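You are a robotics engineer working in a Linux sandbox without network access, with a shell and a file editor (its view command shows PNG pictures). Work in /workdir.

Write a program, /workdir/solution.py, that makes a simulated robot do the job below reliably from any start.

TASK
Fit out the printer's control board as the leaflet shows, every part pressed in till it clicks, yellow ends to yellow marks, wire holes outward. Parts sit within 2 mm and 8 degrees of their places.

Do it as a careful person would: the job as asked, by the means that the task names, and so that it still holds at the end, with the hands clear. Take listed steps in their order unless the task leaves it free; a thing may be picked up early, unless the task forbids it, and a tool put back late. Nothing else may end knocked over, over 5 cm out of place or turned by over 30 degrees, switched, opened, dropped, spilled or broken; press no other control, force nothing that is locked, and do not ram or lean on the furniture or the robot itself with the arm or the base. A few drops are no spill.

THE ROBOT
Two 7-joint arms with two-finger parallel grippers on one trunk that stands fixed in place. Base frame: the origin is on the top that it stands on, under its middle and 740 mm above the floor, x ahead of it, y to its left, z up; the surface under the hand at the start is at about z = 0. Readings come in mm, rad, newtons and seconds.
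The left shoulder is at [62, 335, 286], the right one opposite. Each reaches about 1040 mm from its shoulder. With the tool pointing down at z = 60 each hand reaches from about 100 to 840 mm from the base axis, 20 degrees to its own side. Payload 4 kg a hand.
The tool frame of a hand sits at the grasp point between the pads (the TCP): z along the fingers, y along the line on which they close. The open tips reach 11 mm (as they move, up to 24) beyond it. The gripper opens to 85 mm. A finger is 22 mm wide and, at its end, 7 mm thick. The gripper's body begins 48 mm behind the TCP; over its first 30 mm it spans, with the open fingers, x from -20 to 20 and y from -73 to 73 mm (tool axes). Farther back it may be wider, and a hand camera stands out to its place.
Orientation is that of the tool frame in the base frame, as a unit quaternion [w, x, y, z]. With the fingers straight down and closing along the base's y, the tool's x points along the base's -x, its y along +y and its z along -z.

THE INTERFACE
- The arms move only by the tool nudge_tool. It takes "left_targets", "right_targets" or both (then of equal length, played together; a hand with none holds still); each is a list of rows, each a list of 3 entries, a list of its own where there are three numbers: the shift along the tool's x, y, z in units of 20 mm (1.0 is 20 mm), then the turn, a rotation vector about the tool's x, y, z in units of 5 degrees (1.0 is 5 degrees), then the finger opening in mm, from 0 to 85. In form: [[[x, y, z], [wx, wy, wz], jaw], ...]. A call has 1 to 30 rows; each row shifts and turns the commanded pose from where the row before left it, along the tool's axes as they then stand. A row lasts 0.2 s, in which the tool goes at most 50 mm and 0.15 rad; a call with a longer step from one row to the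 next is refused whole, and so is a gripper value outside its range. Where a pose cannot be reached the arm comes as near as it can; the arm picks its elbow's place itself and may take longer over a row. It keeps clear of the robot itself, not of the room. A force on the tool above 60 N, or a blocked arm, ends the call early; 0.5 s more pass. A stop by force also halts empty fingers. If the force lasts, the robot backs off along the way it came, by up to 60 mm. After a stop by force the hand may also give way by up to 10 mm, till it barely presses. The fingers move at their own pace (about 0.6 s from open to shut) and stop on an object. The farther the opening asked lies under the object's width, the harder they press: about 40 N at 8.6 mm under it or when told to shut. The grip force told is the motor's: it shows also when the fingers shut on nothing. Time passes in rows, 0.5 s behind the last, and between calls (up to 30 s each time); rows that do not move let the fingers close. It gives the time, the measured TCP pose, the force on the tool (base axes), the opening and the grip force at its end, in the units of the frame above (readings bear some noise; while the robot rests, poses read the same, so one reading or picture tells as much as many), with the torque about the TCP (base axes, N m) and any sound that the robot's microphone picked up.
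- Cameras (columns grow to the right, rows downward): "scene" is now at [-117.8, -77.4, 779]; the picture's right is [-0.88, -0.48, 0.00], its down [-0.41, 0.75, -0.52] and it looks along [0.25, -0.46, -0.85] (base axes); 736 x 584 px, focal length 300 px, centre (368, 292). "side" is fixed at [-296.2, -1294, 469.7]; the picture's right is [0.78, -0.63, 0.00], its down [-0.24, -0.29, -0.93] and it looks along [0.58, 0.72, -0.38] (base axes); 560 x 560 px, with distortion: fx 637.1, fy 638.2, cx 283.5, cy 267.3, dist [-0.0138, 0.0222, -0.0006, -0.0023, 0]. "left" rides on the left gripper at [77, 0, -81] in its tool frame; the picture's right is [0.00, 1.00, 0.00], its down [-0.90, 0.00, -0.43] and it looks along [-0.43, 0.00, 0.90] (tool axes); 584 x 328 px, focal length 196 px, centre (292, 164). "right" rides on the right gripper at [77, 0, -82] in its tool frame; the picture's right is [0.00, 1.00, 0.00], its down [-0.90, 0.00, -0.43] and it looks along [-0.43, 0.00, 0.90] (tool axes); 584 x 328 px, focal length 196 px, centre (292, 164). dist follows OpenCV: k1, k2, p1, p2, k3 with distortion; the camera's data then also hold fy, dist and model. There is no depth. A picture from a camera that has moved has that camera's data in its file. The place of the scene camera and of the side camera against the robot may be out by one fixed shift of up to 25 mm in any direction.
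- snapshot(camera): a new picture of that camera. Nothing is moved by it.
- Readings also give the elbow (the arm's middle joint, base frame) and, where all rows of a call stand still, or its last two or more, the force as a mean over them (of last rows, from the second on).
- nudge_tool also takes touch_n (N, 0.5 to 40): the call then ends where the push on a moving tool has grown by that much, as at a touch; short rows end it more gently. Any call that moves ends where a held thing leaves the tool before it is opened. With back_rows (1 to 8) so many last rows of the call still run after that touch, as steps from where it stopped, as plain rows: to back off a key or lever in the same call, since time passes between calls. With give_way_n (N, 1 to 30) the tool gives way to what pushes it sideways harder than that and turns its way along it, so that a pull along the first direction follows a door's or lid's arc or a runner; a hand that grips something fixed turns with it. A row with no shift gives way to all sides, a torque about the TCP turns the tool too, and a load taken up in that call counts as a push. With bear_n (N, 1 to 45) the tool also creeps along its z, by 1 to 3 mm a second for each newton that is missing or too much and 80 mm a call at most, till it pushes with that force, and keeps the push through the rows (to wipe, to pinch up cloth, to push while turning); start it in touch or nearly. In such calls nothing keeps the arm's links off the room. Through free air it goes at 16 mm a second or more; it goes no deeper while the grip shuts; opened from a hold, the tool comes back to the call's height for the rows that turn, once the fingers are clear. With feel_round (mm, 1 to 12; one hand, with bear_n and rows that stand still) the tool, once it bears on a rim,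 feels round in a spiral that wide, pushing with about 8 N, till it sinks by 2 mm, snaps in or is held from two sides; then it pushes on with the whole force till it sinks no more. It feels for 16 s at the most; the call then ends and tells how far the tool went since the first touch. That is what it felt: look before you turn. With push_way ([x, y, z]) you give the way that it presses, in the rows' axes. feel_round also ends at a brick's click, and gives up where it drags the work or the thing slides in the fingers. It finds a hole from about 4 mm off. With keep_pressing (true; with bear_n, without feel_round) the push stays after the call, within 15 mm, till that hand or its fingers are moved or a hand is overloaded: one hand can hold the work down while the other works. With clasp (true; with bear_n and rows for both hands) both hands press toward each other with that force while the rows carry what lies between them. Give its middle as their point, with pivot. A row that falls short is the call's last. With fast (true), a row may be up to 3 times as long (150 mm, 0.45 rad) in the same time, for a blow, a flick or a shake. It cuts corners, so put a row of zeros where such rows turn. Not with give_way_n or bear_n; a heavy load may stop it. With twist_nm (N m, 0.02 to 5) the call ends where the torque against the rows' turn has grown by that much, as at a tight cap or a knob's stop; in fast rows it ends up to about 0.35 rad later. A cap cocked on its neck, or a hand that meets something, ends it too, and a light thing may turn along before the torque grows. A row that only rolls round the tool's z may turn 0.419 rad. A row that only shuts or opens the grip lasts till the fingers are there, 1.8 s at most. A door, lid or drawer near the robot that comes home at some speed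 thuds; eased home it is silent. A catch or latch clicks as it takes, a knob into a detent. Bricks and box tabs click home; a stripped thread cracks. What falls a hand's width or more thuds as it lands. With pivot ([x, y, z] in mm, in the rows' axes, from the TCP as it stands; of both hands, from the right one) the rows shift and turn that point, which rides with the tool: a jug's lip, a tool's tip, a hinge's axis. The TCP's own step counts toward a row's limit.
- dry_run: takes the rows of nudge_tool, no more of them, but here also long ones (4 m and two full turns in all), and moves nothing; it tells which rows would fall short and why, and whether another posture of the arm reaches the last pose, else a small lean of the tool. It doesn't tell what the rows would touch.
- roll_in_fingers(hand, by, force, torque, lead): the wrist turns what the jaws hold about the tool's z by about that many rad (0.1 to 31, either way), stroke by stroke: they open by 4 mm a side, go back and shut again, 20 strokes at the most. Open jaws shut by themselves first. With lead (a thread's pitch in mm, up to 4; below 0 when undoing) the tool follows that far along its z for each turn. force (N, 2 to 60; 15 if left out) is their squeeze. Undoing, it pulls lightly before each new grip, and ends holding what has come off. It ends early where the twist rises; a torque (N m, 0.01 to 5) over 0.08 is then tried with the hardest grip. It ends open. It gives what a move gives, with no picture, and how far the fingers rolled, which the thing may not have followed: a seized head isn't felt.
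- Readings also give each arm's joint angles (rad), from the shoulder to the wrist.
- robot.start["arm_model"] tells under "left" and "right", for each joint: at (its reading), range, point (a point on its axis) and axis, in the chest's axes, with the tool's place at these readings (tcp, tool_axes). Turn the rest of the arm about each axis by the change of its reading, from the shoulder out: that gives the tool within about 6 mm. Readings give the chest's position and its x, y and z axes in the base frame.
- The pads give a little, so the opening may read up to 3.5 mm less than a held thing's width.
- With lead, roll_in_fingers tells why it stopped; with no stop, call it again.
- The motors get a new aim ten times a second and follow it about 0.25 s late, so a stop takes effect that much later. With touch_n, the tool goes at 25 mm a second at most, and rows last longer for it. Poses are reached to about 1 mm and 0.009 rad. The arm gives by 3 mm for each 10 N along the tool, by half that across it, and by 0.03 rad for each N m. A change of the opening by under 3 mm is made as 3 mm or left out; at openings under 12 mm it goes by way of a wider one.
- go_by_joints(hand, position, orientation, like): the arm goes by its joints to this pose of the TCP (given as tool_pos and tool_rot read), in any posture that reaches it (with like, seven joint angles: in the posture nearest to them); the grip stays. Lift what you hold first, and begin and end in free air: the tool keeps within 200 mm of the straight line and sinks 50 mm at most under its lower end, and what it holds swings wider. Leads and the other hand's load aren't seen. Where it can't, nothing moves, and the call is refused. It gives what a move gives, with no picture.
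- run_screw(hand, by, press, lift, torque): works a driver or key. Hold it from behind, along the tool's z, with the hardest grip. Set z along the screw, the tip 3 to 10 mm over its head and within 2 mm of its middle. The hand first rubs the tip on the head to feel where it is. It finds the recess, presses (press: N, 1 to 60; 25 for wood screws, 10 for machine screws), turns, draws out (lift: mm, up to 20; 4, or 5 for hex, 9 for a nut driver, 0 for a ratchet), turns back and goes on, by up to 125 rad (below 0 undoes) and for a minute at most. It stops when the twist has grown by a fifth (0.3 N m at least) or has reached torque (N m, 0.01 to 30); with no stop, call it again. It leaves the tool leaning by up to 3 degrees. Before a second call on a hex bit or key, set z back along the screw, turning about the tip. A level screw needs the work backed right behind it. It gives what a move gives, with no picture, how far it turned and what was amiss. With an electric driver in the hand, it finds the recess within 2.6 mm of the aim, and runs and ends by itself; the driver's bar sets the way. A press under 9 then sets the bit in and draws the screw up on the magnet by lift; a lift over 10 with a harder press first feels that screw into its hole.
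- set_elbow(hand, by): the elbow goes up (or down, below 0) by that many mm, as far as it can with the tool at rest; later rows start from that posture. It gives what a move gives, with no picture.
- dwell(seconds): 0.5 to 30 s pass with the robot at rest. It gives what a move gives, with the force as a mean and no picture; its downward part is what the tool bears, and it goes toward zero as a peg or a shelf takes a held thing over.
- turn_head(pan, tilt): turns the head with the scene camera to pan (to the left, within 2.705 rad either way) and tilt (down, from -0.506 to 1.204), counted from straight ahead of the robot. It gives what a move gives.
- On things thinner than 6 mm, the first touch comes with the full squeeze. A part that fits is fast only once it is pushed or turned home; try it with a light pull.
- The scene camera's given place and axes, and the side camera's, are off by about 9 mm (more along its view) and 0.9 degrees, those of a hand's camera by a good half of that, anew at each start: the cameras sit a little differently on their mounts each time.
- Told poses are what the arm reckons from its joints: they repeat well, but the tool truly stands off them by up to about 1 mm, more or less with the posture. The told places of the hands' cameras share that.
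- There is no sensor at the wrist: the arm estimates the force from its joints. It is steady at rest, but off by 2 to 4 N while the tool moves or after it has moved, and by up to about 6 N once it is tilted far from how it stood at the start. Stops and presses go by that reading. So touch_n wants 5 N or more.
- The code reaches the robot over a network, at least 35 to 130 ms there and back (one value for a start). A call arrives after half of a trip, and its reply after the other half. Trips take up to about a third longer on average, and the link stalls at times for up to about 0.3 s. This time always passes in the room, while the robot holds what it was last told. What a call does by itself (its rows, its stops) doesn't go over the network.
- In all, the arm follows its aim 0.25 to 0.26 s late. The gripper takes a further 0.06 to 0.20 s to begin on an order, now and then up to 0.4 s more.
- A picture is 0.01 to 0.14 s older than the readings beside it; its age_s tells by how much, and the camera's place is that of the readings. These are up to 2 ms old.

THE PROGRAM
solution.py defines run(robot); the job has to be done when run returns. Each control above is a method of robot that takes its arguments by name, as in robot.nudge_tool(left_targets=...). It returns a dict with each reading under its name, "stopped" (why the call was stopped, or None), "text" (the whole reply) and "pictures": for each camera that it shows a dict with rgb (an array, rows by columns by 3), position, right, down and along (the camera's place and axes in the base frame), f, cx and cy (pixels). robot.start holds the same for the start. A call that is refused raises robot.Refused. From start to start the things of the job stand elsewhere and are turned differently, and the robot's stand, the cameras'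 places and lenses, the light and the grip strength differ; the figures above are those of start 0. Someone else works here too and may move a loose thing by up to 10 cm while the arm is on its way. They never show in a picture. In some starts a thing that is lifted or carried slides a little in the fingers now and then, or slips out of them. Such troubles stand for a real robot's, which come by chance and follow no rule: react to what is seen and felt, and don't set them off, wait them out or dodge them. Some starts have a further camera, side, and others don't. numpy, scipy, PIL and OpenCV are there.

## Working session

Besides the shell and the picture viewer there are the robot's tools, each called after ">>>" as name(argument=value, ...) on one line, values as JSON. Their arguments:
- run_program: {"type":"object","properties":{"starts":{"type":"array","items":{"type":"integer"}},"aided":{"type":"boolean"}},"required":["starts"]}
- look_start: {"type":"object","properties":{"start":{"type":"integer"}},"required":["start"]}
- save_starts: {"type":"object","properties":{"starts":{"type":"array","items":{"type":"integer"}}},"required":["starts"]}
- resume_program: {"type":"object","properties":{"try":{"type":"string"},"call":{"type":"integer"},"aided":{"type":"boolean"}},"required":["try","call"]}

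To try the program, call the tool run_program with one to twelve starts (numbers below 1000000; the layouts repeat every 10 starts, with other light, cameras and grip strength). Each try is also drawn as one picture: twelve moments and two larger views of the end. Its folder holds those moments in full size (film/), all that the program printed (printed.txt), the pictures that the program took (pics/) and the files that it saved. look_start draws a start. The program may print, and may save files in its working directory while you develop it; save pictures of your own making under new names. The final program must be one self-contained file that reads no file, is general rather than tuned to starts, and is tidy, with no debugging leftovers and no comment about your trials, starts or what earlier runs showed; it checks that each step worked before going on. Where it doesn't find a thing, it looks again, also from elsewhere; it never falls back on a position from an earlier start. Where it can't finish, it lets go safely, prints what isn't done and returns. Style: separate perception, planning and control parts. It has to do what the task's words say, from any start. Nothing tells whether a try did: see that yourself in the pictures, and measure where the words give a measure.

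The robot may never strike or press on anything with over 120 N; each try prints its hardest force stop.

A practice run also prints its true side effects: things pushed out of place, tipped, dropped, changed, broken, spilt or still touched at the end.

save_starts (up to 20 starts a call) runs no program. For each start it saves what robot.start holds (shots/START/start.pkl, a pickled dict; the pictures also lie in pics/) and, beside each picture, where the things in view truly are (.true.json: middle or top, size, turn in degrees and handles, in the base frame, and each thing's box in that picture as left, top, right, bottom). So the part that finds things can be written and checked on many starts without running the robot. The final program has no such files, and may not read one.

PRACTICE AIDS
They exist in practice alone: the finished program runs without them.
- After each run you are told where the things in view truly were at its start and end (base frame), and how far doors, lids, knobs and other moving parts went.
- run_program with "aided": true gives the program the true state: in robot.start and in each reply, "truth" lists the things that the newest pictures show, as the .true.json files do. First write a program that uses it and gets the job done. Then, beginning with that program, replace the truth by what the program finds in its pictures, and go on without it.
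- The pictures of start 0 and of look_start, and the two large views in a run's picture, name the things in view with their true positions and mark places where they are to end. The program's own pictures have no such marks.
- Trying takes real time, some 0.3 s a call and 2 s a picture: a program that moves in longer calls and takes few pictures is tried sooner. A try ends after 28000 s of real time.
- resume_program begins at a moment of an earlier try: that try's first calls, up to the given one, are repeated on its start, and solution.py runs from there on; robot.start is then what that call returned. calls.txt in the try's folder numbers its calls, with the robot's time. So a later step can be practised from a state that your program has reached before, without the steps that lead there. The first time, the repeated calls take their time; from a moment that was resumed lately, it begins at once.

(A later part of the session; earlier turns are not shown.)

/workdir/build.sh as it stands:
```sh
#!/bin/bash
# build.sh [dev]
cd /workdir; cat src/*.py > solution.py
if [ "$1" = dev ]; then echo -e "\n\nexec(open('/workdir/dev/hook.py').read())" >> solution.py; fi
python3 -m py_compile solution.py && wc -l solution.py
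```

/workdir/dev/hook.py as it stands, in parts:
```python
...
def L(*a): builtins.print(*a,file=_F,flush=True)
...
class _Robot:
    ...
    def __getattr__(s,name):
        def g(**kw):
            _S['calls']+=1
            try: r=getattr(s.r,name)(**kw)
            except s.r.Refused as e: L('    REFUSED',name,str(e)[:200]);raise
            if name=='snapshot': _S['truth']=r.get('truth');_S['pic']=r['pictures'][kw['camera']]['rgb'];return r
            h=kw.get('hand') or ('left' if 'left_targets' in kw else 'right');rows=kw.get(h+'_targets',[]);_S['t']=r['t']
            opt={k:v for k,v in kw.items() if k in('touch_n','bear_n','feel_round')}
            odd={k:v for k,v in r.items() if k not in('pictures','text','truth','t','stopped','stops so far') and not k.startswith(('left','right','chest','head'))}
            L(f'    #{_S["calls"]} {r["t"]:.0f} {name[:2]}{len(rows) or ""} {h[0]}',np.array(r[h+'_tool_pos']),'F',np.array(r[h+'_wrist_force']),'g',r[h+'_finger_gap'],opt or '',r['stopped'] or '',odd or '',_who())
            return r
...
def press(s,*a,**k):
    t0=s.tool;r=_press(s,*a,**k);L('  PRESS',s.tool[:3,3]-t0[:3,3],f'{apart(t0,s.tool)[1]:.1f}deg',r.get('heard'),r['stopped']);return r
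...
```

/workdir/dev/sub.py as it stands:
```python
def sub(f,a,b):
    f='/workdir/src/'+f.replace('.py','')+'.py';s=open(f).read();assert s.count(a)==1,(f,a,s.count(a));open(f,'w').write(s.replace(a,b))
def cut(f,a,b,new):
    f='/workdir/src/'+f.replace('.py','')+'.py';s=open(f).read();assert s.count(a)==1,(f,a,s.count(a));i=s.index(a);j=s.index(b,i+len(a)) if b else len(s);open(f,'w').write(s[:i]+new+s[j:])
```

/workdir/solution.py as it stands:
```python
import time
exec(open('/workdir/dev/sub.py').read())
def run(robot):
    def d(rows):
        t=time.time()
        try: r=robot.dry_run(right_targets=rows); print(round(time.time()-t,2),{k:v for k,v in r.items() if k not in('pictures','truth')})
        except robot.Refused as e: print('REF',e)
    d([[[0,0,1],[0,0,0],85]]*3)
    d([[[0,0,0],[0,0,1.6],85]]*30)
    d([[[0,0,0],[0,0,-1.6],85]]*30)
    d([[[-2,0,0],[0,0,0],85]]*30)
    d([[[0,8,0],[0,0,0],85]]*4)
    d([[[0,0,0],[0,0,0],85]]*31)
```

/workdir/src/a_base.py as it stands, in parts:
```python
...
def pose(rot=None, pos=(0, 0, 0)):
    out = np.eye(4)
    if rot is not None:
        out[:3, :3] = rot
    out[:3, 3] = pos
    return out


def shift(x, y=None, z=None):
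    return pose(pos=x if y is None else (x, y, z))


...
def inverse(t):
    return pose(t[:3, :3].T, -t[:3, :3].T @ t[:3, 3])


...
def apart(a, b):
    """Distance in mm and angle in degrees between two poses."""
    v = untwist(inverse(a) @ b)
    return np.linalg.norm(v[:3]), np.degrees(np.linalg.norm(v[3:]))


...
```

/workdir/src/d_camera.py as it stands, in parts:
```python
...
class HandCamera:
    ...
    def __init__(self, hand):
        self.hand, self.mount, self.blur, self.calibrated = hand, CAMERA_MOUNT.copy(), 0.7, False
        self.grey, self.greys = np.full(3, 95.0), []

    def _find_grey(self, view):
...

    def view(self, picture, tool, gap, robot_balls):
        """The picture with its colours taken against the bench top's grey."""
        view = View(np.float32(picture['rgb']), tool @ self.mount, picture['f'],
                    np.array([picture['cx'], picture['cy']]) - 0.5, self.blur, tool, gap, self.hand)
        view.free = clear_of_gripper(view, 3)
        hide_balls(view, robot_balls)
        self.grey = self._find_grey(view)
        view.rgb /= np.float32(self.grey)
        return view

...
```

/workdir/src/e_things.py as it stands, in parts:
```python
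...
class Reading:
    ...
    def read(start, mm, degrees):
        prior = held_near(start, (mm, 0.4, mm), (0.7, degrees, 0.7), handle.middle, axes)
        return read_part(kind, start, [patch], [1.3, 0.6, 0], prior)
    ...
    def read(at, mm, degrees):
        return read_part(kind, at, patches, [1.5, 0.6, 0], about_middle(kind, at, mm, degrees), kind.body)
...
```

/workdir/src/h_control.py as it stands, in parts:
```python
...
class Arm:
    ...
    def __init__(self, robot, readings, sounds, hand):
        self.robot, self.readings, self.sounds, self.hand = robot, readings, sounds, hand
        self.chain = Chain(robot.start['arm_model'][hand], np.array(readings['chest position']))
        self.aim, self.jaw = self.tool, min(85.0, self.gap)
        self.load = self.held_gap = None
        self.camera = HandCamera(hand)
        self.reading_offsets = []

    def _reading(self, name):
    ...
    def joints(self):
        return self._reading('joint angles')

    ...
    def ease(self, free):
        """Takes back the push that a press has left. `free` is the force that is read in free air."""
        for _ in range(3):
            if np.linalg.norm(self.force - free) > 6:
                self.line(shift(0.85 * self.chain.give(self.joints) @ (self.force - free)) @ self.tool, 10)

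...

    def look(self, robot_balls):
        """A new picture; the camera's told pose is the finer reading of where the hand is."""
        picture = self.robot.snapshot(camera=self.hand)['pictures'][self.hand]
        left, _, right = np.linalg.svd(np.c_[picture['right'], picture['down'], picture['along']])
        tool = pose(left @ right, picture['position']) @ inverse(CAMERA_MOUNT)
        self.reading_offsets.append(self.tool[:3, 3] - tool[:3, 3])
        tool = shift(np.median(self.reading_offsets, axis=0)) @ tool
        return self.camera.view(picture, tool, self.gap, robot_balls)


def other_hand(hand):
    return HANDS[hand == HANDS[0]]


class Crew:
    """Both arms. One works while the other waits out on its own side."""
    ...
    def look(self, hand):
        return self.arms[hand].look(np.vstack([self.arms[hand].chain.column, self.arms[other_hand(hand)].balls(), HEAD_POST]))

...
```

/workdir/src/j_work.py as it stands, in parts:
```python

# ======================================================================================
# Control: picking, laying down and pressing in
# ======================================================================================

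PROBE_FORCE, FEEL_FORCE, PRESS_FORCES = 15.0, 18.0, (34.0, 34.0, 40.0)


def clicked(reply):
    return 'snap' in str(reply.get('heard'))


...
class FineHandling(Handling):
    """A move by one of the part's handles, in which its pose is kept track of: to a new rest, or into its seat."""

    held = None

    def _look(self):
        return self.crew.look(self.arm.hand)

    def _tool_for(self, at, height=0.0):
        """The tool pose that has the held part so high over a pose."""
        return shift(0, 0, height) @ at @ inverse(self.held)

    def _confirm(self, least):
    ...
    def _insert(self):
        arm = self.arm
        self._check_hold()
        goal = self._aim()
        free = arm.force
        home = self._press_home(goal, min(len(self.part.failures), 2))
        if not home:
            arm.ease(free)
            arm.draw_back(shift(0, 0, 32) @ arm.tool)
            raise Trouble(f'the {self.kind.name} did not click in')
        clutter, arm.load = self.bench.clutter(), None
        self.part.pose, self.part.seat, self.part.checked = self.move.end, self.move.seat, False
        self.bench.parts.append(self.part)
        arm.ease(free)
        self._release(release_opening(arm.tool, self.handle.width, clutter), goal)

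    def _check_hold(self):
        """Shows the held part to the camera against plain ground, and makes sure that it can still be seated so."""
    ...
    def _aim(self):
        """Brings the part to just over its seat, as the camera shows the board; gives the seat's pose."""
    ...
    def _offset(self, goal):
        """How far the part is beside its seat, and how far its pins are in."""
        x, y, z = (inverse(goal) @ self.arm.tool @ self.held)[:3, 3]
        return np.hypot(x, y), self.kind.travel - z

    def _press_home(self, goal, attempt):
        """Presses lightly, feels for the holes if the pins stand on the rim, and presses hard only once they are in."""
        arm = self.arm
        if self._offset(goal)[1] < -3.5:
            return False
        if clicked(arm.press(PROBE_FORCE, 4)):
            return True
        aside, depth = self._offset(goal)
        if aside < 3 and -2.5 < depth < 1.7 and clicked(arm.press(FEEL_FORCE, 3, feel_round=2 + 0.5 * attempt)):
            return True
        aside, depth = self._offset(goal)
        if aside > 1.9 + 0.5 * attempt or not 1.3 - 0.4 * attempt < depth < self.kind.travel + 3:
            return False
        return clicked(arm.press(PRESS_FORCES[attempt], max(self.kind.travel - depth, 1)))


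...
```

```bash
cd /workdir; for s in 20 21 22 23; do f=runs/019_start$s/log.txt; for n in $(grep -n "did not click" $f | cut -d: -f1); do echo "== $s"; awk -v b=$n 'NR<=b{l[NR]=$0} NR<=b && /^ MOVE/{a=NR} END{for(i=a;i<=b;i++) print l[i]}' $f | grep "MOVE\|HAND\|press<\|ease<\|depth\|draw_back<_ins" | sed 's/stopped in row.*hand)://; s/{.bear_n.: /{/' | cut -c1-150; done; done
```

```text
== 20
 MOVE d104_plan RADIO radio module [  45.4 -510.2    7.9] right h1 tilt 24>24 cost 2.8 [4. 4.] SEAT 0.5s pad [ 3.8  0.  26.1]
  HAND d107_hand 136 [ 0.2 -0.1  0.3  0.2  0.9 -0.2] expl 0.77 0.1s TRUE radio module d[0.4 0.2 0. ] yaw-89.0 tilt1
   depth -1.7 at [ 0.1 -0.2  7.7 -0.1 -0.1 -0.1]
    #685 1271 nu4 r [ 252.  -549.8   70.1] F [ 1.2 -0.1 11.1] g 16.1 {15.0}   press<press
   depth 2.6 at [ 0.9 -0.1  3.4 -0.3  0.  -0. ]
   depth 2.6 at [ 0.9 -0.1  3.4 -0.3  0.  -0. ]
    #686 1272 nu4 r [ 253.7 -549.8   65.2] F [ 2.6  0.3 31.1] g 16.1 {34.0}   press<press
    #687 1273 nu1 r [ 253.8 -549.8   65.1] F [ 3.4  0.3 25.4] g 16.1    ease<_insert
    #688 1274 nu1 r [ 253.8 -549.8   65.1] F [ 2.  -0.3 19.9] g 16.1    ease<_insert
    #689 1275 nu1 r [ 253.8 -549.9   65.1] F [ 1.6  1.2 17.6] g 16.1    ease<_insert
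    #690 1276 nu4 r [ 252.3 -549.5   90.7] F [ 0.   0.4 -0.8] g 16.1    draw_back<_insert
    #691 1277 nu1 r [ 253.6 -550.6   97.9] F [-1.5 -1.  -1. ] g 16.1    draw_back<_insert
  HAND d108_hand 139 [-0.9 -0.1 -0.4  0.1 -0.4 -0.1] expl 0.61 0.2s TRUE radio module d[0.7 1.  4.5] yaw140.0 tilt12
== 20
 MOVE d111_plan RADIO radio module [  47.2 -508.     7.9] right h1 tilt 24>24 cost 2.9 [4. 4.] SEAT 0.3s pad [-3.8  0.  26.1]
  HAND d114_hand 146 [ 0.3  0.1  0.4 -0.2  1.1  0.2] expl 0.80 0.2s TRUE radio module d[-0.3  0.1 -0.4] yaw-90.0 tilt1
   depth -1.4 at [ 0.  -0.3  7.4 -0.1 -0.  -0.2]
    #737 1370 nu4 r [ 250.3 -549.7   70.7] F [-1.8 -1.7 11.4] g 16.1 {15.0}   press<press
   depth 2.4 at [ 0.2 -0.2  3.6 -0.3 -0.  -0.1]
   depth 2.4 at [ 0.2 -0.2  3.6 -0.3 -0.  -0.1]
    #738 1372 nu4 r [ 251.6 -549.7   65.4] F [-0.1 -2.3 29.9] g 16.1 {34.0}   press<press
    #739 1373 nu1 r [ 251.6 -549.8   65.4] F [-0.6 -0.4 24.4] g 16.1    ease<_insert
    #740 1374 nu1 r [ 251.6 -549.8   65.4] F [-0.4 -0.7 19.1] g 16.1    ease<_insert
    #741 1374 nu1 r [ 251.7 -549.8   65.4] F [-0.6  0.9 17. ] g 16.1    ease<_insert
    #742 1376 nu4 r [ 250.2 -549.5   90.7] F [ 1.  -0.3 -0.5] g 16.1    draw_back<_insert
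    #743 1377 nu1 r [ 252.2 -549.6   97.9] F [-1.2 -0.6 -0.5] g 16.1    draw_back<_insert
  HAND d115_hand 149 [-0.3  0.1 -0.3 -0.  -1.4 -0.1] expl 0.72 0.2s TRUE radio module d[0.3 0.7 4.1] yaw141.0 tilt10
== 21
 MOVE d005_plan X stepper driver [ 217.9 -186.     7.4] left h0 tilt 60>40 cost 5.8 [3.3 4. ] SEAT 2.2s pad [-4.6  0.  26.9]
  HAND d010_hand 24 [0.4 0.7 0.5 0.1 0.2 0. ] expl 0.86 0.3s TRUE stepper driver d[-0.5  0.5  0.2] yaw-93.0 tilt40
   depth -1.6 at [-0.5  0.1  7.6 -0.2  0.1  0.1]
    #102 271 nu4 l [ 231.2 -448.    67. ] F [-2.5  0.8 12.6] g 13.3 {15.0}   press<press
   depth 1.0 at [-0.3  0.1  5.  -0.9 -0.  -0.2]
    #103 288 nu4 l [ 231.3 -447.5   64.9] F [0.1 1.6 8.4] g 13.3 {18.0, 'feel_round': 2.0}  {'the left tool went since the first touch': [0.1, 0.4, -2
   depth 3.2 at [ 0.4  0.6  2.8 -0.8 -0.3  1.2]
    #104 289 nu4 l [ 231.1 -447.9   63.6] F [-0.7  0.  26. ] g 13.3 {34.0}   press<press
    #105 290 nu1 l [ 231.2 -448.1   63.6] F [-1.2 -0.4 17.5] g 12.7    ease<_insert
    #106 291 nu1 l [ 231.3 -448.2   63.7] F [-2.2  3.6 14.8] g 12.7    ease<_insert
    #107 292 nu1 l [ 231.3 -448.3   63.8] F [-2.1  2.  11.6] g 12.7    ease<_insert
    #108 293 nu5 l [ 230.9 -445.8   84. ] F [-1.   0.9  0. ] g 12.7    draw_back<_insert
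    #109 294 nu2 l [ 232.  -448.2   96.5] F [-1.8  0.   0.7] g 12.7    draw_back<_insert
  HAND d011_hand 27 [-2.   0.3 -1.1  0.  -2.5 -0.1] expl 0.73 0.3s TRUE stepper driver d[ 2.4  2.8 -0.3] yaw-98.0 tilt98
== 21
 MOVE d127_plan RELAY relay [ 349.3 -495.8    7.7] left h0 tilt 34>56 cost 3.6 [2.6 2.2] SEAT 0.1s pad [-2.6 -0.  26. ]
  HAND d130_hand 155 [-0.3  0.   0.3 -0.1 -4.  -0. ] expl 0.55 0.2s TRUE plug-in relay d[ 0.8 -0.7  0.1] yaw90.0 tilt0
   depth -1.8 at [-0.8 -0.1  7.8 -0.  -0.1 -0.2]
    #731 1508 nu4 l [ 188.8 -538.8   62. ] F [-3.8 -0.2 11. ] g 19.2 {15.0}   press<press
   depth 0.4 at [-0.4 -0.7  5.6 -1.5 -0.1 -0.3]
    #732 1518 nu4 l [ 188.7 -535.7   58.1] F [1.  0.3 0.6] g 19.2 {18.0, 'feel_round': 2.0}  it sank and bears again, or is held from two sides; the c
   depth 3.2 at [-0.5  1.2  2.8 -4.4  0.1  0.1]
    #733 1519 nu4 l [ 188.3 -535.1   55.9] F [-1.3  1.2 16.6] g 19.2 {34.0}   press<press
    #734 1520 nu1 l [ 188.4 -535.4   56.1] F [-1.5  0.9 12.2] g 19.2    ease<_insert
    #735 1521 nu1 l [ 188.5 -535.6   56.1] F [-1.4  2.2  8.7] g 19.2    ease<_insert
    #736 1522 nu1 l [ 188.5 -535.7   56.2] F [-1.1 -0.6  5.4] g 19.2    ease<_insert
    #737 1524 nu5 l [ 189.4 -534.9   82.1] F [-2.4 -1.6  0.3] g 19.2    draw_back<_insert
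    #738 1524 nu1 l [ 188.1 -535.6   88.9] F [0.9 0.3 0.2] g 19.2    draw_back<_insert
== 21
 MOVE d134_plan RELAY relay [ 349.2 -496.5    7.8] left h0 tilt 38>52 cost 3.7 [2.6 2.2] SEAT 0.1s pad [ 1.8  0.  26.4]
  HAND d137_hand 174 [-0.4 -0.5 -0.1  0.1  0.5 -0.2] expl 0.02 0.2s TRUE plug-in relay d[ 0.4 -0.1  0.2] yaw89.0 tilt50
  HAND d138_hand 175 [-0.4 -0.4 -0.4  0.1  0.3 -0.2] expl 0.10 0.2s TRUE plug-in relay d[0.4 0.3 0.3] yaw90.0 tilt27
  HAND d139_hand 176 [ 0.  -0.4 -0.4 -0.1  0.3 -0.1] expl 0.07 0.2s TRUE plug-in relay d[-0.4 -0.   0.7] yaw89.0 tilt50
  HAND d140_hand 177 [-0.1 -0.  -0.3 -0.1 -0.   0.1] expl 0.00 0.2s TRUE plug-in relay d[-0.3 -0.7  0.3] yaw89.0 tilt27
   depth -2.0 at [-0.1 -0.   8.   0.  -0.   0. ]
    #832 1724 nu4 l [ 188.4 -538.9   62.6] F [ 0.7  0.  10.7] g 19.2 {15.0}   press<press
   depth 1.5 at [ 0.5 -0.3  4.5 -0.9 -0.   0. ]
    #833 1741 nu4 l [ 188.5 -531.8   57.8] F [-3.1 -2.1  7.8] g 19.2 {18.0, 'feel_round': 2.5}  {'the left tool went since the first touch': [0.0, 7.4
   depth 6.4 at [ 0.8  6.8 -0.4 -0.9 -0.1  0.7]
    #834 1742 nu1 l [ 188.9 -531.7   57.9] F [-0.8 -2.2  6.4] g 19.2    ease<_insert
    #835 1744 nu5 l [ 187.7 -528.2   81.2] F [-1.5 -1.1 -0.3] g 19.2    draw_back<_insert
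    #836 1745 nu2 l [ 189.5 -531.9   91.4] F [-1.8 -0.3 -0.3] g 19.2    draw_back<_insert
== 22
 MOVE d109_plan RELAY relay [ 331.9 -115.2    7.8] right h0 tilt 42>48 cost 2.2 [2.2 2.4] SEAT 0.2s pad [ 1.4  0.  26.4]
  HAND d112_hand 307 [-0.4  0.2  0.  -0.1  0.4 -0.1] expl 0.66 0.2s TRUE plug-in relay d[ 0.4 -0.4 -0.3] yaw55.0 tilt26
   depth -2.7 at [ 0.3 -0.   8.7 -0.2  0.1 -0.1]
    #1349 2737 nu4 r [ 239.  -290.9   67.4] F [ 5.2 -2.5 12.1] g 19.1 {15.0}   press<press
   depth -0.7 at [ 0.3  0.3  6.7 -0.6 -0.1  0. ]
    #1350 2753 nu4 r [ 241.1 -290.3   66.9] F [-1.3 -3.8  4.6] g 19.1 {18.0, 'feel_round': 2.0}  {'the right tool went since the first touch': [2.1, 0
   depth 0.2 at [ 0.5  1.5  5.8  0.7  2.7 -1.8]
    #1351 2755 nu5 r [ 243.  -289.5   96.2] F [ 0.8 -2.  -2.6] g 19.1    draw_back<_insert
    #1352 2756 nu1 r [ 241.6 -290.4   99.7] F [ 2.4 -3.4 -3.1] g 19.1    draw_back<_insert
== 22
 MOVE d169_plan FANS fan bridge [ 333.  -498.9   19.3] right h0 tilt 28>28 cost 1.5 [4. 4.] SEAT 0.5s pad [-0.2  0.  16. ]
   depth -2.9 at [-0.9  0.  11.9 -0.1  0.3  0. ]
    #1786 3507 nu4 r [ 279.5 -272.9   77.2] F [ 6.8 -6.4  8.3] g 32.0 {15.0}   press<press
   depth 1.3 at [-0.9  1.1  7.7 -0.1  0.5  0.1]
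    #1787 3514 nu4 r [ 281.1 -271.    70. ] F [ 3.1 -4.4  0.9] g 32.0 {18.0, 'feel_round': 2.0}  it sank and bears again, or is held from two sides; t
   depth 7.9 at [-1.5  2.1  1.1  3.7 -0.6 -0.7]
    #1788 3515 nu4 r [ 281.1 -271.   102.1] F [ 3.3 -2.8 -1.8] g 32.0    draw_back<_insert
  HAND d172_hand 400 [-0.6 -0.1  0.6  1.  -2.7  0.4] expl 0.40 0.8s TRUE fan bridge d[-0.3  0.1  1.1] yaw-90.0 tilt4
== 23
 MOVE d126_plan FAN narrow terminal block [385.9   6.6   6. ] right h0 tilt 22>68 cost 3.3 [2.4 4. ] SEAT 0.1s pad [ 2.2  0.  22.9]
  HAND d129_hand 163 [-0.2  0.3  0.  -0.  -0.2  0. ] expl 0.82 0.1s TRUE narrow terminal block d[ 0.7  0.3 -0.3] yaw-90.0 tilt0
   depth -3.1 at [-0.2  0.3 11.1  0.2 -0.   0.1]
    #888 1725 nu4 r [ 196.7 -263.5   60.4] F [ 1.3 -1.4 17.1] g 14.0 {15.0}   press<press
   depth -3.0 at [-0.3  0.2 11.   1.1 -0.1  0.1]
   depth -3.0 at [-0.3  0.2 11.   1.1 -0.1  0.1]
    #889 1726 nu1 r [ 196.7 -263.4   60.5] F [ 0.1  0.  12.7] g 14.0    ease<_insert
    #890 1726 nu1 r [ 196.8 -263.4   60.5] F [ 0.3  0.  12.7] g 14.0    ease<_insert
    #891 1727 nu1 r [ 196.8 -263.3   60.5] F [ 0.  -0.7 12.9] g 14.0    ease<_insert
    #892 1728 nu4 r [ 197.5 -263.4   87.5] F [0.7 2.2 0.4] g 14.0    draw_back<_insert
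    #893 1729 nu1 r [ 196.8 -263.    91.9] F [1.6 2.2 1. ] g 14.0    draw_back<_insert
  HAND d130_hand 166 [-0.3  0.1  0.  -0.1 -0.1 -0.1] expl 0.86 0.2s TRUE narrow terminal block d[-0.2 -3.  -1.5] yaw141.0 tilt90
```

```bash
cd /workdir; cat > /tmp/e.py <<'EOF'
exec(open('/workdir/dev/sub.py').read())
cut('h_control','    def look(self, robot_balls):','def other_hand','''    def look(self, robot_balls):
        picture = self.robot.snapshot(camera=self.hand)['pictures'][self.hand]
        return self.camera.view(picture, self.tool, self.gap, robot_balls)


''')
sub('h_control',"        self.reading_offsets = []\n","")
sub('d_camera',"        self.grey, self.greys = np.full(3, 95.0), []\n","""        self.grey, self.greys, self.shifts = np.full(3, 95.0), [], []

    def _tool_pose(self, picture, reading):
        \"\"\"The camera's told pose is finer than the hand's, but off by a fixed shift in the hand and one in the base.\"\"\"
        left, _, right = np.linalg.svd(np.c_[picture['right'], picture['down'], picture['along']])
        tool = pose(left @ right, picture['position']) @ inverse(CAMERA_MOUNT)
        self.shifts.append(np.c_[1.5 * tool[:3, :3], np.eye(3), (reading - tool)[:3, 3]])
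        rows = np.vstack(self.shifts)
        both = least_squares(lambda x: np.r_[(rows[:, :6] @ x - rows[:, 6]) / 0.3, x], np.zeros(6), loss='soft_l1').x
        return shift(self.shifts[-1][:, :6] @ both) @ tool
""")
sub('d_camera','''    def view(self, picture, tool, gap, robot_balls):
        """The picture with its colours taken against the bench top's grey."""
''','''    def view(self, picture, tool_reading, gap, robot_balls):
        """The picture with its colours taken against the bench top's grey."""
        tool = self._tool_pose(picture, tool_reading)
''')
sub('j_work','''PROBE_FORCE, FEEL_FORCE, PRESS_FORCES = 15.0, 18.0, (34.0, 34.0, 40.0)


def clicked(reply):
    return 'snap' in str(reply.get('heard'))
''','''PROBE_FORCE, FEEL_FORCE, PRESS_FORCE = 15.0, 18.0, 34.0
''')
sub('j_work','''        self._check_hold()
        goal = self._aim()
        free = arm.force
        home = self._press_home(goal, min(len(self.part.failures), 2))
        if not home:
            arm.ease(free)
            arm.draw_back''','''        self._check_hold()
        self.first_sound = len(arm.sounds)
        goal = self._aim()
        free = arm.force
        self._press_home(goal, min(len(self.part.failures), 2))
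        if not self._clicked():
            arm.ease(free)
        if not self._clicked():
            arm.draw_back''')
sub('j_work',"    held = None\n","    held = first_sound = None\n")
cut('j_work','    def _press_home','# ======================================================================================\n# The job','''    def _clicked(self):
        sounds = ''.join(self.arm.sounds[self.first_sound:])
        return sounds.rfind('snap') > sounds.rfind('pop')

    def _press_home(self, goal, attempt):
        """Presses lightly, feels for the holes if the pins stand on the rim, and presses hard only once they are in."""
        arm, travel = self.arm, self.kind.travel
        if self._clicked() or self._offset(goal)[1] < -3.5:
            return
        arm.press(PROBE_FORCE, 4)
        aside, depth = self._offset(goal)
        if not self._clicked() and aside < 3 and -2.5 < depth < 1.7:
            arm.press(FEEL_FORCE, 3, feel_round=2 + 0.5 * attempt)
        for force in (PRESS_FORCE, PRESS_FORCE + 3 * attempt):
            aside, depth = self._offset(goal)
            pins_in = aside < (3.2 if depth > 4 else 1.9 + 0.5 * attempt) and 1.3 - 0.4 * attempt < depth < travel + 4
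            if pins_in and not self._clicked():
                arm.press(force, max(travel - depth, 1))


''')
EOF
python3 /tmp/e.py; sed -n '/def _insert/,/def _check_hold/p' src/j_work.py; cat > /tmp/e.py <<'EOF'
s=open('/workdir/dev/hook.py').read()
s=s.replace("            if name=='snapshot':","            if name=='dry_run': 'short' in r['text'] and L('    DRY',r['text'][:110]);return r\n            if name=='snapshot':")
s+='''
_cy=Crew._carry
def _c(s,hand,goal):
    t=time.process_time();a=s.arms[hand];t0=a.tool;ok=_cy(s,hand,goal);L('    CARRY',ok,f'{apart(t0,goal)[0]:.0f}mm {apart(t0,goal)[1]:.0f}deg {time.process_time()-t:.1f}s',a.joints.round(1).tolist());return ok
Crew._carry=_c
'''
open('/workdir/dev/hook.py','w').write(s)
EOF
python3 /tmp/e.py; grep -n "_S\['calls'\]+=1" dev/hook.py; ./build.sh dev; python3 -m pyflakes solution.py 2>/dev/null | head; df -h /workdir | tail -1
```

```text
    def _insert(self):
        arm = self.arm
        self._check_hold()
        self.first_sound = len(arm.sounds)
        goal = self._aim()
        free = arm.force
        self._press_home(goal, min(len(self.part.failures), 2))
        if not self._clicked():
            arm.ease(free)
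        if not self._clicked():
            arm.draw_back(shift(0, 0, 32) @ arm.tool)
            raise Trouble(f'the {self.kind.name} did not click in')
        clutter, arm.load = self.bench.clutter(), None
        self.part.pose, self.part.seat, self.part.checked = self.move.end, self.move.seat, False
        self.bench.parts.append(self.part)
        arm.ease(free)
        self._release(release_opening(arm.tool, self.handle.width, clutter), goal)

    def _check_hold(self):
28:            _S['calls']+=1
3321 solution.py
/dev/vda        252G  7.8G   74G  10% /
```

>>> run_program(starts=[29,24], aided=true)

```text
start 29: the program ran to its end; ended at 2630 s after 1212 calls; force stops 0; side effects: none; picture: runs/021_start29/film.png
truly, at the start (base frame, mm): stepper driver middle [336.0, -83.0, 7.0], turned -161.0 degrees; stepper driver middle [62.0, -26.0, 7.0], turned -135.0 degrees; stepper driver middle [395.0, -118.0, 11.0], turned 44.0 degrees; stepper driver middle [329.0, -255.0, 11.0], turned -117.0 degrees; extruder driver middle [151.0, -114.0, 7.0], turned 76.0 degrees; blade fuse middle [251.0, -604.0, 3.0], turned -84.0 degrees; blade fuse middle [347.0, 13.0, 3.0], turned 165.0 degrees; blade fuse middle [44.0, -252.0, 3.0], turned -162.0 degrees; wide terminal block middle [334.0, 141.0, 7.0], turned -4.0 degrees; wide terminal block middle [385.0, -252.0, 7.0], turned 122.0 degrees; narrow terminal block middle [306.0, 75.0, 6.0], turned 87.0 degrees; narrow terminal block middle [358.0, -185.0, 6.0], turned 154.0 degrees; plug-in relay middle [141.0, 207.0, 8.0], turned 74.0 degrees; radio module middle [243.0, -350.0, 16.0], turned 89.0 degrees; fan bridge middle [371.0, -547.0, 16.0], turned -72.0 degrees; leaflet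 middle [541.0, -163.0, 133.0], turned -94.0 degrees
truly, at the end (base frame, mm): stepper driver middle [281.0, -150.0, 40.0], turned -91.0 degrees; stepper driver middle [281.0, -120.0, 40.0], turned -91.0 degrees; stepper driver middle [281.0, -210.0, 40.0], turned -90.0 degrees; stepper driver middle [281.0, -180.0, 40.0], turned -91.0 degrees; extruder driver middle [281.0, -240.0, 40.0], turned -89.0 degrees; blade fuse middle [241.0, -102.0, 38.0], turned 90.0 degrees; blade fuse middle [241.0, -126.0, 38.0], turned 90.0 degrees; blade fuse middle [241.0, -150.0, 38.0], turned 90.0 degrees; wide terminal block middle [334.0, 141.0, 7.0], turned -4.0 degrees; wide terminal block middle [385.0, -252.0, 7.0], turned 122.0 degrees; narrow terminal block middle [306.0, 75.0, 6.0], turned 87.0 degrees; narrow terminal block middle [358.0, -100.0, 6.0], turned 131.0 degrees; plug-in relay middle [239.0, -210.0, 39.0], turned -90.0 degrees; radio module middle [194.0, -261.0, 44.0], turned 84.0 degrees; fan bridge middle [371.0, -547.0, 16.0], turned -72.0 degrees; parts holder middle [155.0, -338.0, 22.0], turned -95.0 degrees
Not fitted: RADIO (radio module), FAN (narrow terminal block), HOT END (narrow terminal block), BED (wide terminal block), POWER (wide terminal block), FANS (fan bridge)
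Traceback (most recent call last):
  File "<string>", line 88, in run
  File "solution.py", line 3314, in run
    job.work()
    ~~~~~~~~^^
  File "solution.py", line 3230, in work
    self._next_move(seat)
    ~~~~~~~~~~~~~~~^^^^^^
  File "<string>", line 16, in _n
RuntimeError: time limit

real 22 troubles 3395s cpu 1959s sim 2630s views 238 calls 1212 mem 430

start 24: the program ran to its end; ended at 1668 s after 767 calls; force stops 0; side effects: none; picture: runs/021_start24/film.png
truly, at the start (base frame, mm): stepper driver middle [185.0, -63.0, 13.0], turned 71.0 degrees; stepper driver middle [289.0, 10.0, 7.0], turned 148.0 degrees; stepper driver middle [81.0, -32.0, 11.0], turned 149.0 degrees; stepper driver middle [316.0, -261.0, 15.0], turned 115.0 degrees; extruder driver middle [312.0, 124.0, 7.0], turned -70.0 degrees; blade fuse middle [351.0, -561.0, 3.0], turned -81.0 degrees; blade fuse middle [373.0, 135.0, 3.0], turned -115.0 degrees; blade fuse middle [220.0, -543.0, 3.0], turned -169.0 degrees; wide terminal block middle [360.0, -193.0, 7.0], turned -138.0 degrees; wide terminal block middle [171.0, -570.0, 7.0], turned 66.0 degrees; narrow terminal block middle [321.0, 200.0, 6.0], turned 174.0 degrees; narrow terminal block middle [362.0, -291.0, 6.0], turned 155.0 degrees; plug-in relay middle [103.0, 136.0, 8.0], turned -55.0 degrees; radio module middle [140.0, -112.0, 8.0], turned -90.0 degrees; fan bridge middle [360.0, -428.0, 16.0], turned 75.0 degrees; thing middle [524.0, -620.0, 83.0], turned 90.0 degrees
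truly, at the end (base frame, mm): stepper driver middle [281.0, -210.0, 40.0], turned -90.0 degrees; stepper driver middle [281.0, -150.0, 40.0], turned -90.0 degrees; stepper driver middle [281.0, -120.0, 40.0], turned -90.0 degrees; stepper driver middle [281.0, -180.0, 40.0], turned -90.0 degrees; extruder driver middle [281.0, -240.0, 40.0], turned -90.0 degrees; blade fuse middle [241.0, -102.0, 38.0], turned 90.0 degrees; blade fuse middle [241.0, -126.0, 38.0], turned 90.0 degrees; blade fuse middle [241.0, -150.0, 38.0], turned 90.0 degrees; wide terminal block middle [360.0, -193.0, 7.0], turned -138.0 degrees; wide terminal block middle [171.0, -570.0, 7.0], turned 66.0 degrees; narrow terminal block middle [321.0, 200.0, 6.0], turned 174.0 degrees; narrow terminal block middle [115.0, 124.0, 6.0], turned -30.0 degrees; plug-in relay middle [239.0, -210.0, 39.0], turned 90.0 degrees; radio module middle [241.0, -250.0, 36.0], turned -90.0 degrees; fan bridge middle [360.0, -426.0, 16.0], turned 77.0 degrees; parts holder middle [220.0, 60.0, 7.0], turned -90.0 degrees
Not fitted: FAN (narrow terminal block), HOT END (narrow terminal block), BED (wide terminal block), POWER (wide terminal block), FANS (fan bridge)
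real 29 troubles 1241s cpu 440s sim 1668s views 150 calls 767 mem 420
```

```bash
cd /workdir; for s in 29 24; do echo == $s; grep "!!!\|^ MOVE" runs/021_start$s/log.txt | cut -c1-150 | awk '{print NR": "$0}' | tail -75; done
```

```text
== 29
1:  MOVE d005_plan E extruder driver [ 151.6 -113.3    7.1] right h2 tilt 12>12 cost 10.6 [2.1 4. ] [ 87.2 149.3] 4.3s pad [-10.2  -0.   27.1]
2: !!! E: the right hand lost its part
3:  MOVE d015_plan E extruder driver [111.7   0.5   9. ] right h3 tilt 29>32 cost 12.8 [3. 4.] [ 308. -332.] 1.6s pad [ 1.   0.  20.1]
4: !!! E: the extruder driver no longer lies as it was seen
5:  MOVE d018_plan E extruder driver [111.8   0.4   9. ] right h3 tilt 37>24 cost 12.8 [2.6 4. ] [ 308. -332.] 1.7s pad [-1.4  0.  20.5]
6:  MOVE d023_plan E extruder driver [ 308.5 -331.4   11. ] right h2 tilt 36>44 cost 9.8 [3.3 2.2] [  87.7 -574.5] 2.3s pad [ 4.6  0.  21.1]
7:  MOVE d028_plan E extruder driver [  91.7 -572.3    7.3] right h0 tilt 60>40 cost 3.4 [3.  3.7] SEAT 0.1s pad [-4.2  0.  26.9]
8:  MOVE d032_plan Z2 stepper driver [ 395.4 -117.8   10.8] right h2 tilt 16>64 cost 9.9 [4.  2.2] [  48.8 -549.3] 4.5s pad [-5.  -0.  20.7]
9:  MOVE rough d037_shift stepper driver [ 329.6 -255.4   10.7] right tilt 0 w 22.7 cost 3.9 [404. -68.] 3.7s TRUE stepper driver d[-0.6  0.4  0.3] yaw-1
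10:  MOVE d039_plan Z2 stepper driver [  43.5 -548.7    7.1] right h0 tilt 64>36 cost 3.1 [2.6 4. ] SEAT 0.1s pad [-4.6  0.  26.5]
11:  MOVE d044_plan Z1 stepper driver [400.7 -66.2  10.8] right h2 tilt 20>60 cost 9.3 [4.  2.2] [  48.8 -549.3] 2.5s pad [-4.6 -0.  21.5]
12:  MOVE d049_plan Z1 stepper driver [  44.  -547.     7.3] right h0 tilt 64>36 cost 3.1 [2.4 4. ] SEAT 0.1s pad [-4.2  0.  26.5]
13:  MOVE d054_plan Y stepper driver [335.4 -83.2   7.2] right h2 tilt 0>0 cost 8.0 [3.8 3.8] [ 381.3 -408.8] 2.6s pad [-7.4 -0.  19.5]
14:  MOVE d059_plan Y stepper driver [ 380.3 -403.6    7.3] right h0 tilt 64>36 cost 3.2 [2.4 4. ] SEAT 0.1s pad [-4.2  0.  26.5]
15:  MOVE none d064_plan stepper driver [ 62.4 -26.4   7.2] 2.0s
16:  MOVE none d065_plan stepper driver [ 62.4 -26.4   7.2] 1.9s
17:  MOVE rough d066_shift stepper driver [ 62.4 -26.4   7.2] right tilt 50 w 27.6 cost 6.2 [ 120.3 -214.5] 9.8s TRUE stepper driver d[-0.4  0.4 -0.2] yaw
18:  MOVE d068_plan X stepper driver [ 114.5 -213.9    7.2] right h0 tilt 52>48 cost 5.8 [4.  3.1] SEAT 1.1s pad [-4.2  0.  27.7]
19: !!! X: the right hand lost its part
20:  MOVE d074_plan X stepper driver [ 331.1 -317.7    7.3] right h2 tilt 8>8 cost 11.9 [3.8 3.8] [360.3 -46.5] 2.6s pad [-0.2  0.  20.7]
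21:  MOVE d079_plan X stepper driver [355.7 -44.    7.3] right h0 tilt 60>40 cost 7.4 [3.3 4. ] [356. -44.] 1.8s pad [-4.6 -0.  26.9]
22:  MOVE d084_plan X stepper driver [356.1 -43.6  11. ] right h1 tilt 0>0 cost 0.6 [4. 4.] SEAT 0.6s pad [ 0.2  0.  21.3]
23:  MOVE d094_plan 20A 20 A fuse [  43.5 -252.1    2.3] right h0 tilt 55>32 cost 7.2 [1.6 1.9] SEAT 1.1s pad [-7.4  0.  26. ]
24:  MOVE d098_plan 15A 15 A fuse [346.6  13.6   2. ] right h0 tilt 1>1 cost 9.7 [2.3 2.3] [356.  -47.2] 1.2s pad [ 0.2  0.  23.6]
25:  MOVE d103_plan 15A 15 A fuse [356.1 -44.    2.3] right h0 tilt 55>32 cost 5.0 [1.6 1.9] SEAT 0.4s pad [-7.4  0.  26. ]
26:  MOVE d108_plan 10A 10 A fuse [ 251.1 -604.1    2.2] left h0 tilt 59>28 cost 6.6 [2.  3.4] SEAT 0.8s pad [-9.   0.  24.4]
27:  MOVE d118_plan RELAY relay [141.1 207.1   7.6] right h0 tilt 22>68 cost 3.2 [2.8 2.2] SEAT 0.2s pad [-4.6 -0.  24.4]
28:  MOVE d123_plan RADIO radio module [ 243.4 -350.8   15.8] left h2 tilt 4>4 cost 7.1 [2.3 4. ] [ 116. -164.] 2.1s pad [ 0.2  0.  23.3]
29: !!! RADIO: the left hand lost its part
30:  MOVE rough d132_shift radio module [ 176.  -205.6   36.1] left tilt 0 w 28.1 cost 4.4 [ 117.4 -186.8] 7.1s TRUE radio module d[ -3.  -10.4  20.9] yaw
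31: !!! RADIO: the left hand found no way to [ 175. -207.   90.]
32:  MOVE d134_plan RADIO radio module [ 176.  -205.6   36.1] left h2 tilt 33>32 cost 8.1 [2.3 2.6] [ 116. -116.] 1.6s pad [ 0.2  0.  22.9]
33: !!! RADIO: the left hand found no way to [ 150. -191.   86.]
34:  MOVE rough d167_shift radio module [ 176.  -205.6   36.1] right tilt 30 w 23.5 cost 3.9 [ 117.8 -164.2] 7.7s TRUE radio module d[ -3.  -10.4  20.9] y
35: !!! RADIO: the right hand found no way to [ 193. -197.   86.]
36:  MOVE d172_plan RADIO radio module [ 176.  -205.6   36.1] left h2 tilt 30>36 cost 7.9 [2.3 2.2] [ 116. -188.] 1.5s pad [-0.6  0.  22.9]
37: !!! RADIO: the left hand found no way to [ 151. -194.   87.]
38:  MOVE d174_plan RADIO radio module [ 176.  -205.6   36.1] right h3 tilt 56>24 cost 7.4 [2.7 2.6] [356. -44.] 1.4s pad [ 7.   0.  18.5]
39: !!! RADIO: the right hand found no way to [ 160. -166.   68.]
40:  MOVE d182_plan FAN narrow terminal block [ 358.  -184.6    5.9] right h0 tilt 2>2 cost 7.1 [4. 4.] [ 379.2 -137.1] 2.2s pad [-0.2 -0.  22.1]
41:  MOVE d187_plan FAN narrow terminal block [ 379.6 -140.1    5.8] right h0 tilt 22>68 cost 3.1 [2.2 4. ] SEAT 0.1s pad [ 2.6  0.  22.9]
42: !!! FAN: the narrow terminal block did not click in
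43:  MOVE d213_plan FAN narrow terminal block [ 379.6 -140.1    5.9] right h0 tilt 22>68 cost 4.6 [2.2 4. ] SEAT 0.3s pad [ 2.2  0.  22.9]
44: !!! FAN: the narrow terminal block did not click in
45:  MOVE rough d220_shift narrow terminal block [ 379.4 -140.4    5.8] right tilt 0 w 13.6 cost 1.9 [ 377.9 -185.9] 8.0s TRUE narrow terminal block d[-0.
46:  MOVE d222_plan FAN narrow terminal block [ 381.  -188.1    5.8] right h0 tilt 2>2 cost 10.2 [3.8 4. ] [ 380. -185.] 0.9s pad [-0.2 -0.  22.1]
47: !!! FAN: the narrow terminal block no longer lies as it was seen
48:  MOVE d225_plan FAN narrow terminal block [ 362.9 -106.     5.9] right h0 tilt 22>68 cost 3.7 [2.2 4. ] SEAT 0.1s pad [ 2.2  0.  22.9]
49: !!! FAN: the narrow terminal block did not click in
50:  MOVE d249_plan FAN narrow terminal block [357.5 -99.5   5.9] right h0 tilt 22>68 cost 3.4 [2.2 4. ] SEAT 0.0s pad [ 2.2  0.  22.9]
51: !!! FAN: the narrow terminal block did not click in
52: !!! HOT END: no narrow terminal block was found
53: !!! HOT END: no narrow terminal block was found
54: !!! BED: no wide terminal block was found
55: !!! BED: no wide terminal block was found
56: !!! POWER: no wide terminal block was found
57: !!! POWER: no wide terminal block was found
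58: !!! FANS: no fan bridge was found
59: !!! Not fitted: RADIO (radio module), FAN (narrow terminal block), HOT END (narrow terminal block), BED (wide terminal block), POWER (wide terminal bl
60: !!! Traceback (most recent call last):
61: !!! real 22 troubles 3395s cpu 1959s sim 2630s views 238 calls 1212 mem 430
== 24
6:  MOVE rough d027_shift stepper driver [ 315.7 -261.2   15.2] right tilt 20 w 26.5 cost 5.5 [336.6  50.3] 3.8s TRUE stepper driver d[ 0.3  0.2 -0.2] ya
7:  MOVE d029_plan Z1 stepper driver [333.   49.9   7.2] right h0 tilt 60>40 cost 7.7 [3.3 4. ] [332.  52.] 1.6s pad [-4.6 -0.  26.9]
8:  MOVE d034_plan Z1 stepper driver [332.4  52.6  11. ] right h1 tilt 8>8 cost 0.7 [4. 4.] SEAT 0.5s pad [ 0.2  0.  21.7]
9:  MOVE d039_plan Y stepper driver [288.4  10.1   7.2] right h0 tilt 0>0 cost 9.2 [3.4 3.8] [  46.5 -591.7] 2.8s pad [ 9.8  0.  20.9]
10:  MOVE d044_plan Y stepper driver [  45.  -596.1    7.3] right h0 tilt 64>36 cost 3.1 [2.8 4. ] SEAT 0.2s pad [-4.6  0.  26.5]
11:  MOVE d049_plan X stepper driver [ 80.8 -31.9  10.8] right h2 tilt 52>28 cost 10.0 [3.8 2.2] [  48.3 -598.5] 3.2s pad [ 1.   0.  21.9]
12:  MOVE d055_plan X stepper driver [  46.  -596.     7.1] right h0 tilt 64>36 cost 3.3 [2.6 4. ] SEAT 0.1s pad [-4.6  0.  26.5]
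13:  MOVE d066_plan 20A 20 A fuse [ 220.3 -543.7    2.2] right h0 tilt 35>52 cost 5.7 [1.5 1.9] SEAT 0.8s pad [-4.2  0.  26.4]
14:  MOVE d070_plan 15A 15 A fuse [373.  135.8   2.3] right h0 tilt 1>1 cost 9.8 [2.2 2.3] [335.1  75.2] 1.3s pad [ 3.8  0.  23.2]
15:  MOVE d075_plan 15A 15 A fuse [332.4  76.1   2.3] right h0 tilt 55>32 cost 4.9 [1.6 1.9] SEAT 0.5s pad [-7.4  0.  26. ]
16:  MOVE d080_plan 10A 10 A fuse [ 351.1 -561.     2.4] left h0 tilt 55>32 cost 7.4 [2.  2.7] SEAT 0.9s pad [-9.  0. 24.]
17:  MOVE d090_plan RELAY relay [102.8 136.    7.9] right h0 tilt 2>2 cost 5.9 [4. 4.] [360.8  50.7] 2.8s pad [-0.2 -0.  20.4]
18:  MOVE d094_plan RELAY relay [355.9  52.6   7.8] right h0 tilt 54>36 cost 1.9 [3.8 2.3] SEAT 0.1s pad [-3.8  0.  25.6]
19:  MOVE d100_plan RADIO radio module [ 139.9 -111.5    7.9] left h2 tilt 4>4 cost 1.8 [4. 4.] SEAT 0.7s pad [-0.2 -0.  21.3]
20:  MOVE d105_plan FAN narrow terminal block [ 361.9 -290.5    6. ] right h0 tilt 2>2 cost 7.2 [3.8 3.8] [118.6 122.5] 1.8s pad [-0.2 -0.  21.7]
21:  MOVE d110_plan FAN narrow terminal block [115.8 123.4   6.1] right h0 tilt 22>68 cost 3.0 [2.2 4. ] SEAT 0.1s pad [ 1.4  0.  22.9]
22: !!! FAN: the right hand found no way to [ 96. 135.  62.]
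23:  MOVE d112_plan FAN narrow terminal block [115.8 123.4   6.1] right h0 tilt 22>68 cost 4.5 [2.2 4. ] SEAT 0.5s pad [ 1.4  0.  22.9]
24: !!! FAN: the right hand found no way to [ 96. 135.  62.]
25:  MOVE d132_plan FAN narrow terminal block [320.7 199.3   5.7] right h0 tilt 2>2 cost 6.9 [3.8 4. ] [334.9  28.8] 0.8s pad [ 0.2  0.  22.1]
26: !!! FAN: the right hand found no way to [323. 199.  64.]
27:  MOVE d134_plan FAN narrow terminal block [320.7 199.3   5.7] right h0 tilt 2>2 cost 7.0 [3.8 4. ] [331.2  97.1] 0.9s pad [-0.2 -0.  22.1]
28: !!! FAN: the right hand found no way to [323. 199.  64.]
29:  MOVE rough d136_shift narrow terminal block [115.8 123.4   6.1] right tilt 0 w 13.6 cost 2.6 [ 329.1 -403.2] 7.9s TRUE narrow terminal block d[-0.8  
30: !!! FAN: the right hand found no way to [112. 125.  61.]
31:  MOVE rough d138_shift narrow terminal block [320.7 199.3   5.7] right tilt 0 w 16.9 cost 2.3 [335.   27.8] 8.1s TRUE narrow terminal block d[0.3 0.7 
32: !!! HOT END: the right hand found no way to [325. 199.  62.]
33:  MOVE d140_plan HOT END narrow terminal block [115.8 123.4   6.1] right h0 tilt 2>2 cost 8.6 [3.8 3.8] [ 65.4 122.5] 1.5s pad [-0.2 -0.  21.7]
34: !!! HOT END: the right hand found no way to [111. 126.  64.]
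35:  MOVE d142_plan HOT END narrow terminal block [320.7 199.3   5.7] right h0 tilt 14>14 cost 8.8 [3.4 3.8] [332.  25.] 1.3s pad [-0.6 -0.  23.7]
36: !!! HOT END: the right hand found no way to [338. 198.  64.]
37:  MOVE d144_plan HOT END narrow terminal block [115.8 123.4   6.1] right h0 tilt 14>14 cost 8.8 [4. 4.] [  42.5 -598.6] 1.2s pad [ 1.   0.  23.7]
38: !!! HOT END: the right hand found no way to [123. 119.  64.]
39:  MOVE d146_plan HOT END narrow terminal block [320.7 199.3   5.7] right h0 tilt 18>18 cost 8.9 [3.6 4. ] [  42.5 -598.6] 1.3s pad [-3.4  0.  23.7]
40: !!! HOT END: the right hand found no way to [311. 200.  64.]
41:  MOVE rough d148_shift narrow terminal block [115.8 123.4   6.1] right tilt 0 w 16.4 cost 2.9 [ 329.1 -403.2] 8.2s TRUE narrow terminal block d[-0.8  
42: !!! HOT END: the right hand found no way to [112. 125.  61.]
43:  MOVE d150_plan BED wide terminal block [ 360.7 -193.     6.8] right h1 tilt 2>2 cost 6.1 [4. 4.] [334.9  51.2] 2.1s pad [ 0.2  0.  21. ]
44: !!! BED: the right hand found no way to [ 357. -189.   64.]
45:  MOVE d152_plan BED wide terminal block [ 171.3 -570.2    6.7] right h1 tilt 46>44 cost 2.6 [3.7 2.3] SEAT 0.1s pad [ 3.4  0.  25.8]
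46: !!! BED: the right hand found no way to [ 211. -587.   53.]
47:  MOVE d154_plan BED wide terminal block [ 360.7 -193.     6.8] right h1 tilt 2>2 cost 6.3 [4. 4.] [ 260.8 -569.1] 1.7s pad [-0.2 -0.  21. ]
48: !!! BED: the right hand found no way to [ 357. -189.   64.]
49:  MOVE d156_plan BED wide terminal block [ 171.3 -570.2    6.7] right h1 tilt 46>44 cost 2.7 [3.7 2.3] SEAT 0.1s pad [-3.4 -0.  25.8]
50: !!! BED: the right hand found no way to [ 211. -587.   53.]
51:  MOVE rough d158_shift wide terminal block [ 360.7 -193.     6.8] right tilt 0 w 22.8 cost 2.8 [332.7  25.1] 8.9s TRUE wide terminal block d[-0.7 -0. 
52: !!! BED: the right hand found no way to [ 361. -193.   61.]
53:  MOVE rough d160_shift wide terminal block [ 171.3 -570.2    6.7] right tilt 10 w 23.8 cost 3.2 [331.6  49. ] 5.5s TRUE wide terminal block d[-0.3  0.
54: !!! BED: the right hand found no way to [ 182. -576.   62.]
55:  MOVE d162_plan POWER wide terminal block [ 360.7 -193.     6.8] right h1 tilt 18>18 cost 6.8 [4. 4.] [ 260.8 -569.1] 1.6s pad [ 2.2  0.  23. ]
56: !!! POWER: the right hand found no way to [ 348. -179.   64.]
57:  MOVE d164_plan POWER wide terminal block [ 171.3 -570.2    6.7] right h1 tilt 14>14 cost 6.5 [4. 4.] [ 285.5 -569.4] 1.6s pad [ 0.2  0.  23. ]
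58: !!! POWER: the right hand found no way to [ 187. -577.   64.]
59:  MOVE d166_plan POWER wide terminal block [ 360.7 -193.     6.8] right h1 tilt 14>14 cost 6.6 [4. 4.] [ 262.9 -571.2] 1.2s pad [-0.2  0.  23. ]
60: !!! POWER: the right hand found no way to [ 367. -200.   64.]
61:  MOVE d168_plan POWER wide terminal block [ 171.3 -570.2    6.7] right h1 tilt 26>26 cost 6.9 [3.8 4. ] [332.8 -22.9] 2.0s pad [-3.4 -0.  23.4]
62: !!! POWER: the right hand found no way to [ 195. -580.   62.]
63:  MOVE rough d170_shift wide terminal block [ 360.7 -193.     6.8] right tilt 0 w 22.8 cost 2.9 [334.9  28.7] 8.7s TRUE wide terminal block d[-0.7 -0. 
64: !!! POWER: the right hand found no way to [ 361. -193.   61.]
65:  MOVE rough d172_shift wide terminal block [ 171.3 -570.2    6.7] right tilt 10 w 24.0 cost 3.3 [330.8  49.2] 5.4s TRUE wide terminal block d[-0.3  0.
66: !!! POWER: the right hand found no way to [ 184. -574.   62.]
67:  MOVE d174_plan FANS fan bridge [ 359.7 -428.1   15.7] right h2 tilt 26>64 cost 9.2 [4.  2.2] [  44. -596.] 2.1s pad [ 7.   0.  31.7]
68: !!! FANS: the right hand found no way to [ 396. -353.   80.]
69:  MOVE d176_plan FANS fan bridge [ 359.7 -428.1   15.7] right h2 tilt 26>64 cost 10.7 [4.  2.2] [  44. -596.] 1.5s pad [ 7.   0.  31.7]
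70: !!! FANS: the right hand found no way to [ 396. -353.   80.]
71:  MOVE d195_plan FANS fan bridge [ 359.7 -428.1   15.7] right h1 tilt 2>2 cost 11.9 [4. 4.] [ 298.2 -531.1] 1.7s pad [-1.4  0.  12.5]
72: !!! FANS: the right hand found no way to [ 333. -506.   64.]
73:  MOVE d197_plan FANS fan bridge [ 359.7 -428.1   15.7] right h2 tilt 6>6 cost 12.0 [4. 4.] [372.9 114.2] 2.2s pad [ 2.6  0.  12.9]
74: !!! FANS: the right hand found no way to [ 377. -348.   65.]
75:  MOVE d199_plan FANS fan bridge [ 359.7 -428.1   15.7] right h2 tilt 26>64 cost 12.2 [4.  2.2] [  44. -596.] 1.9s pad [ 7.   0.  31.7]
76: !!! FANS: the right hand found no way to [ 396. -353.   80.]
77:  MOVE d201_plan FANS fan bridge [ 359.7 -428.1   15.7] right h2 tilt 18>18 cost 12.2 [4. 4.] [372.9 138.2] 1.1s pad [-6.2  0.  12.9]
78: !!! FANS: the right hand found no way to [ 383. -349.   64.]
79: !!! Not fitted: FAN (narrow terminal block), HOT END (narrow terminal block), BED (wide terminal block), POWER (wide terminal block), FANS (fan bridge
80: !!! real 29 troubles 1241s cpu 440s sim 1668s views 150 calls 767 mem 420
```

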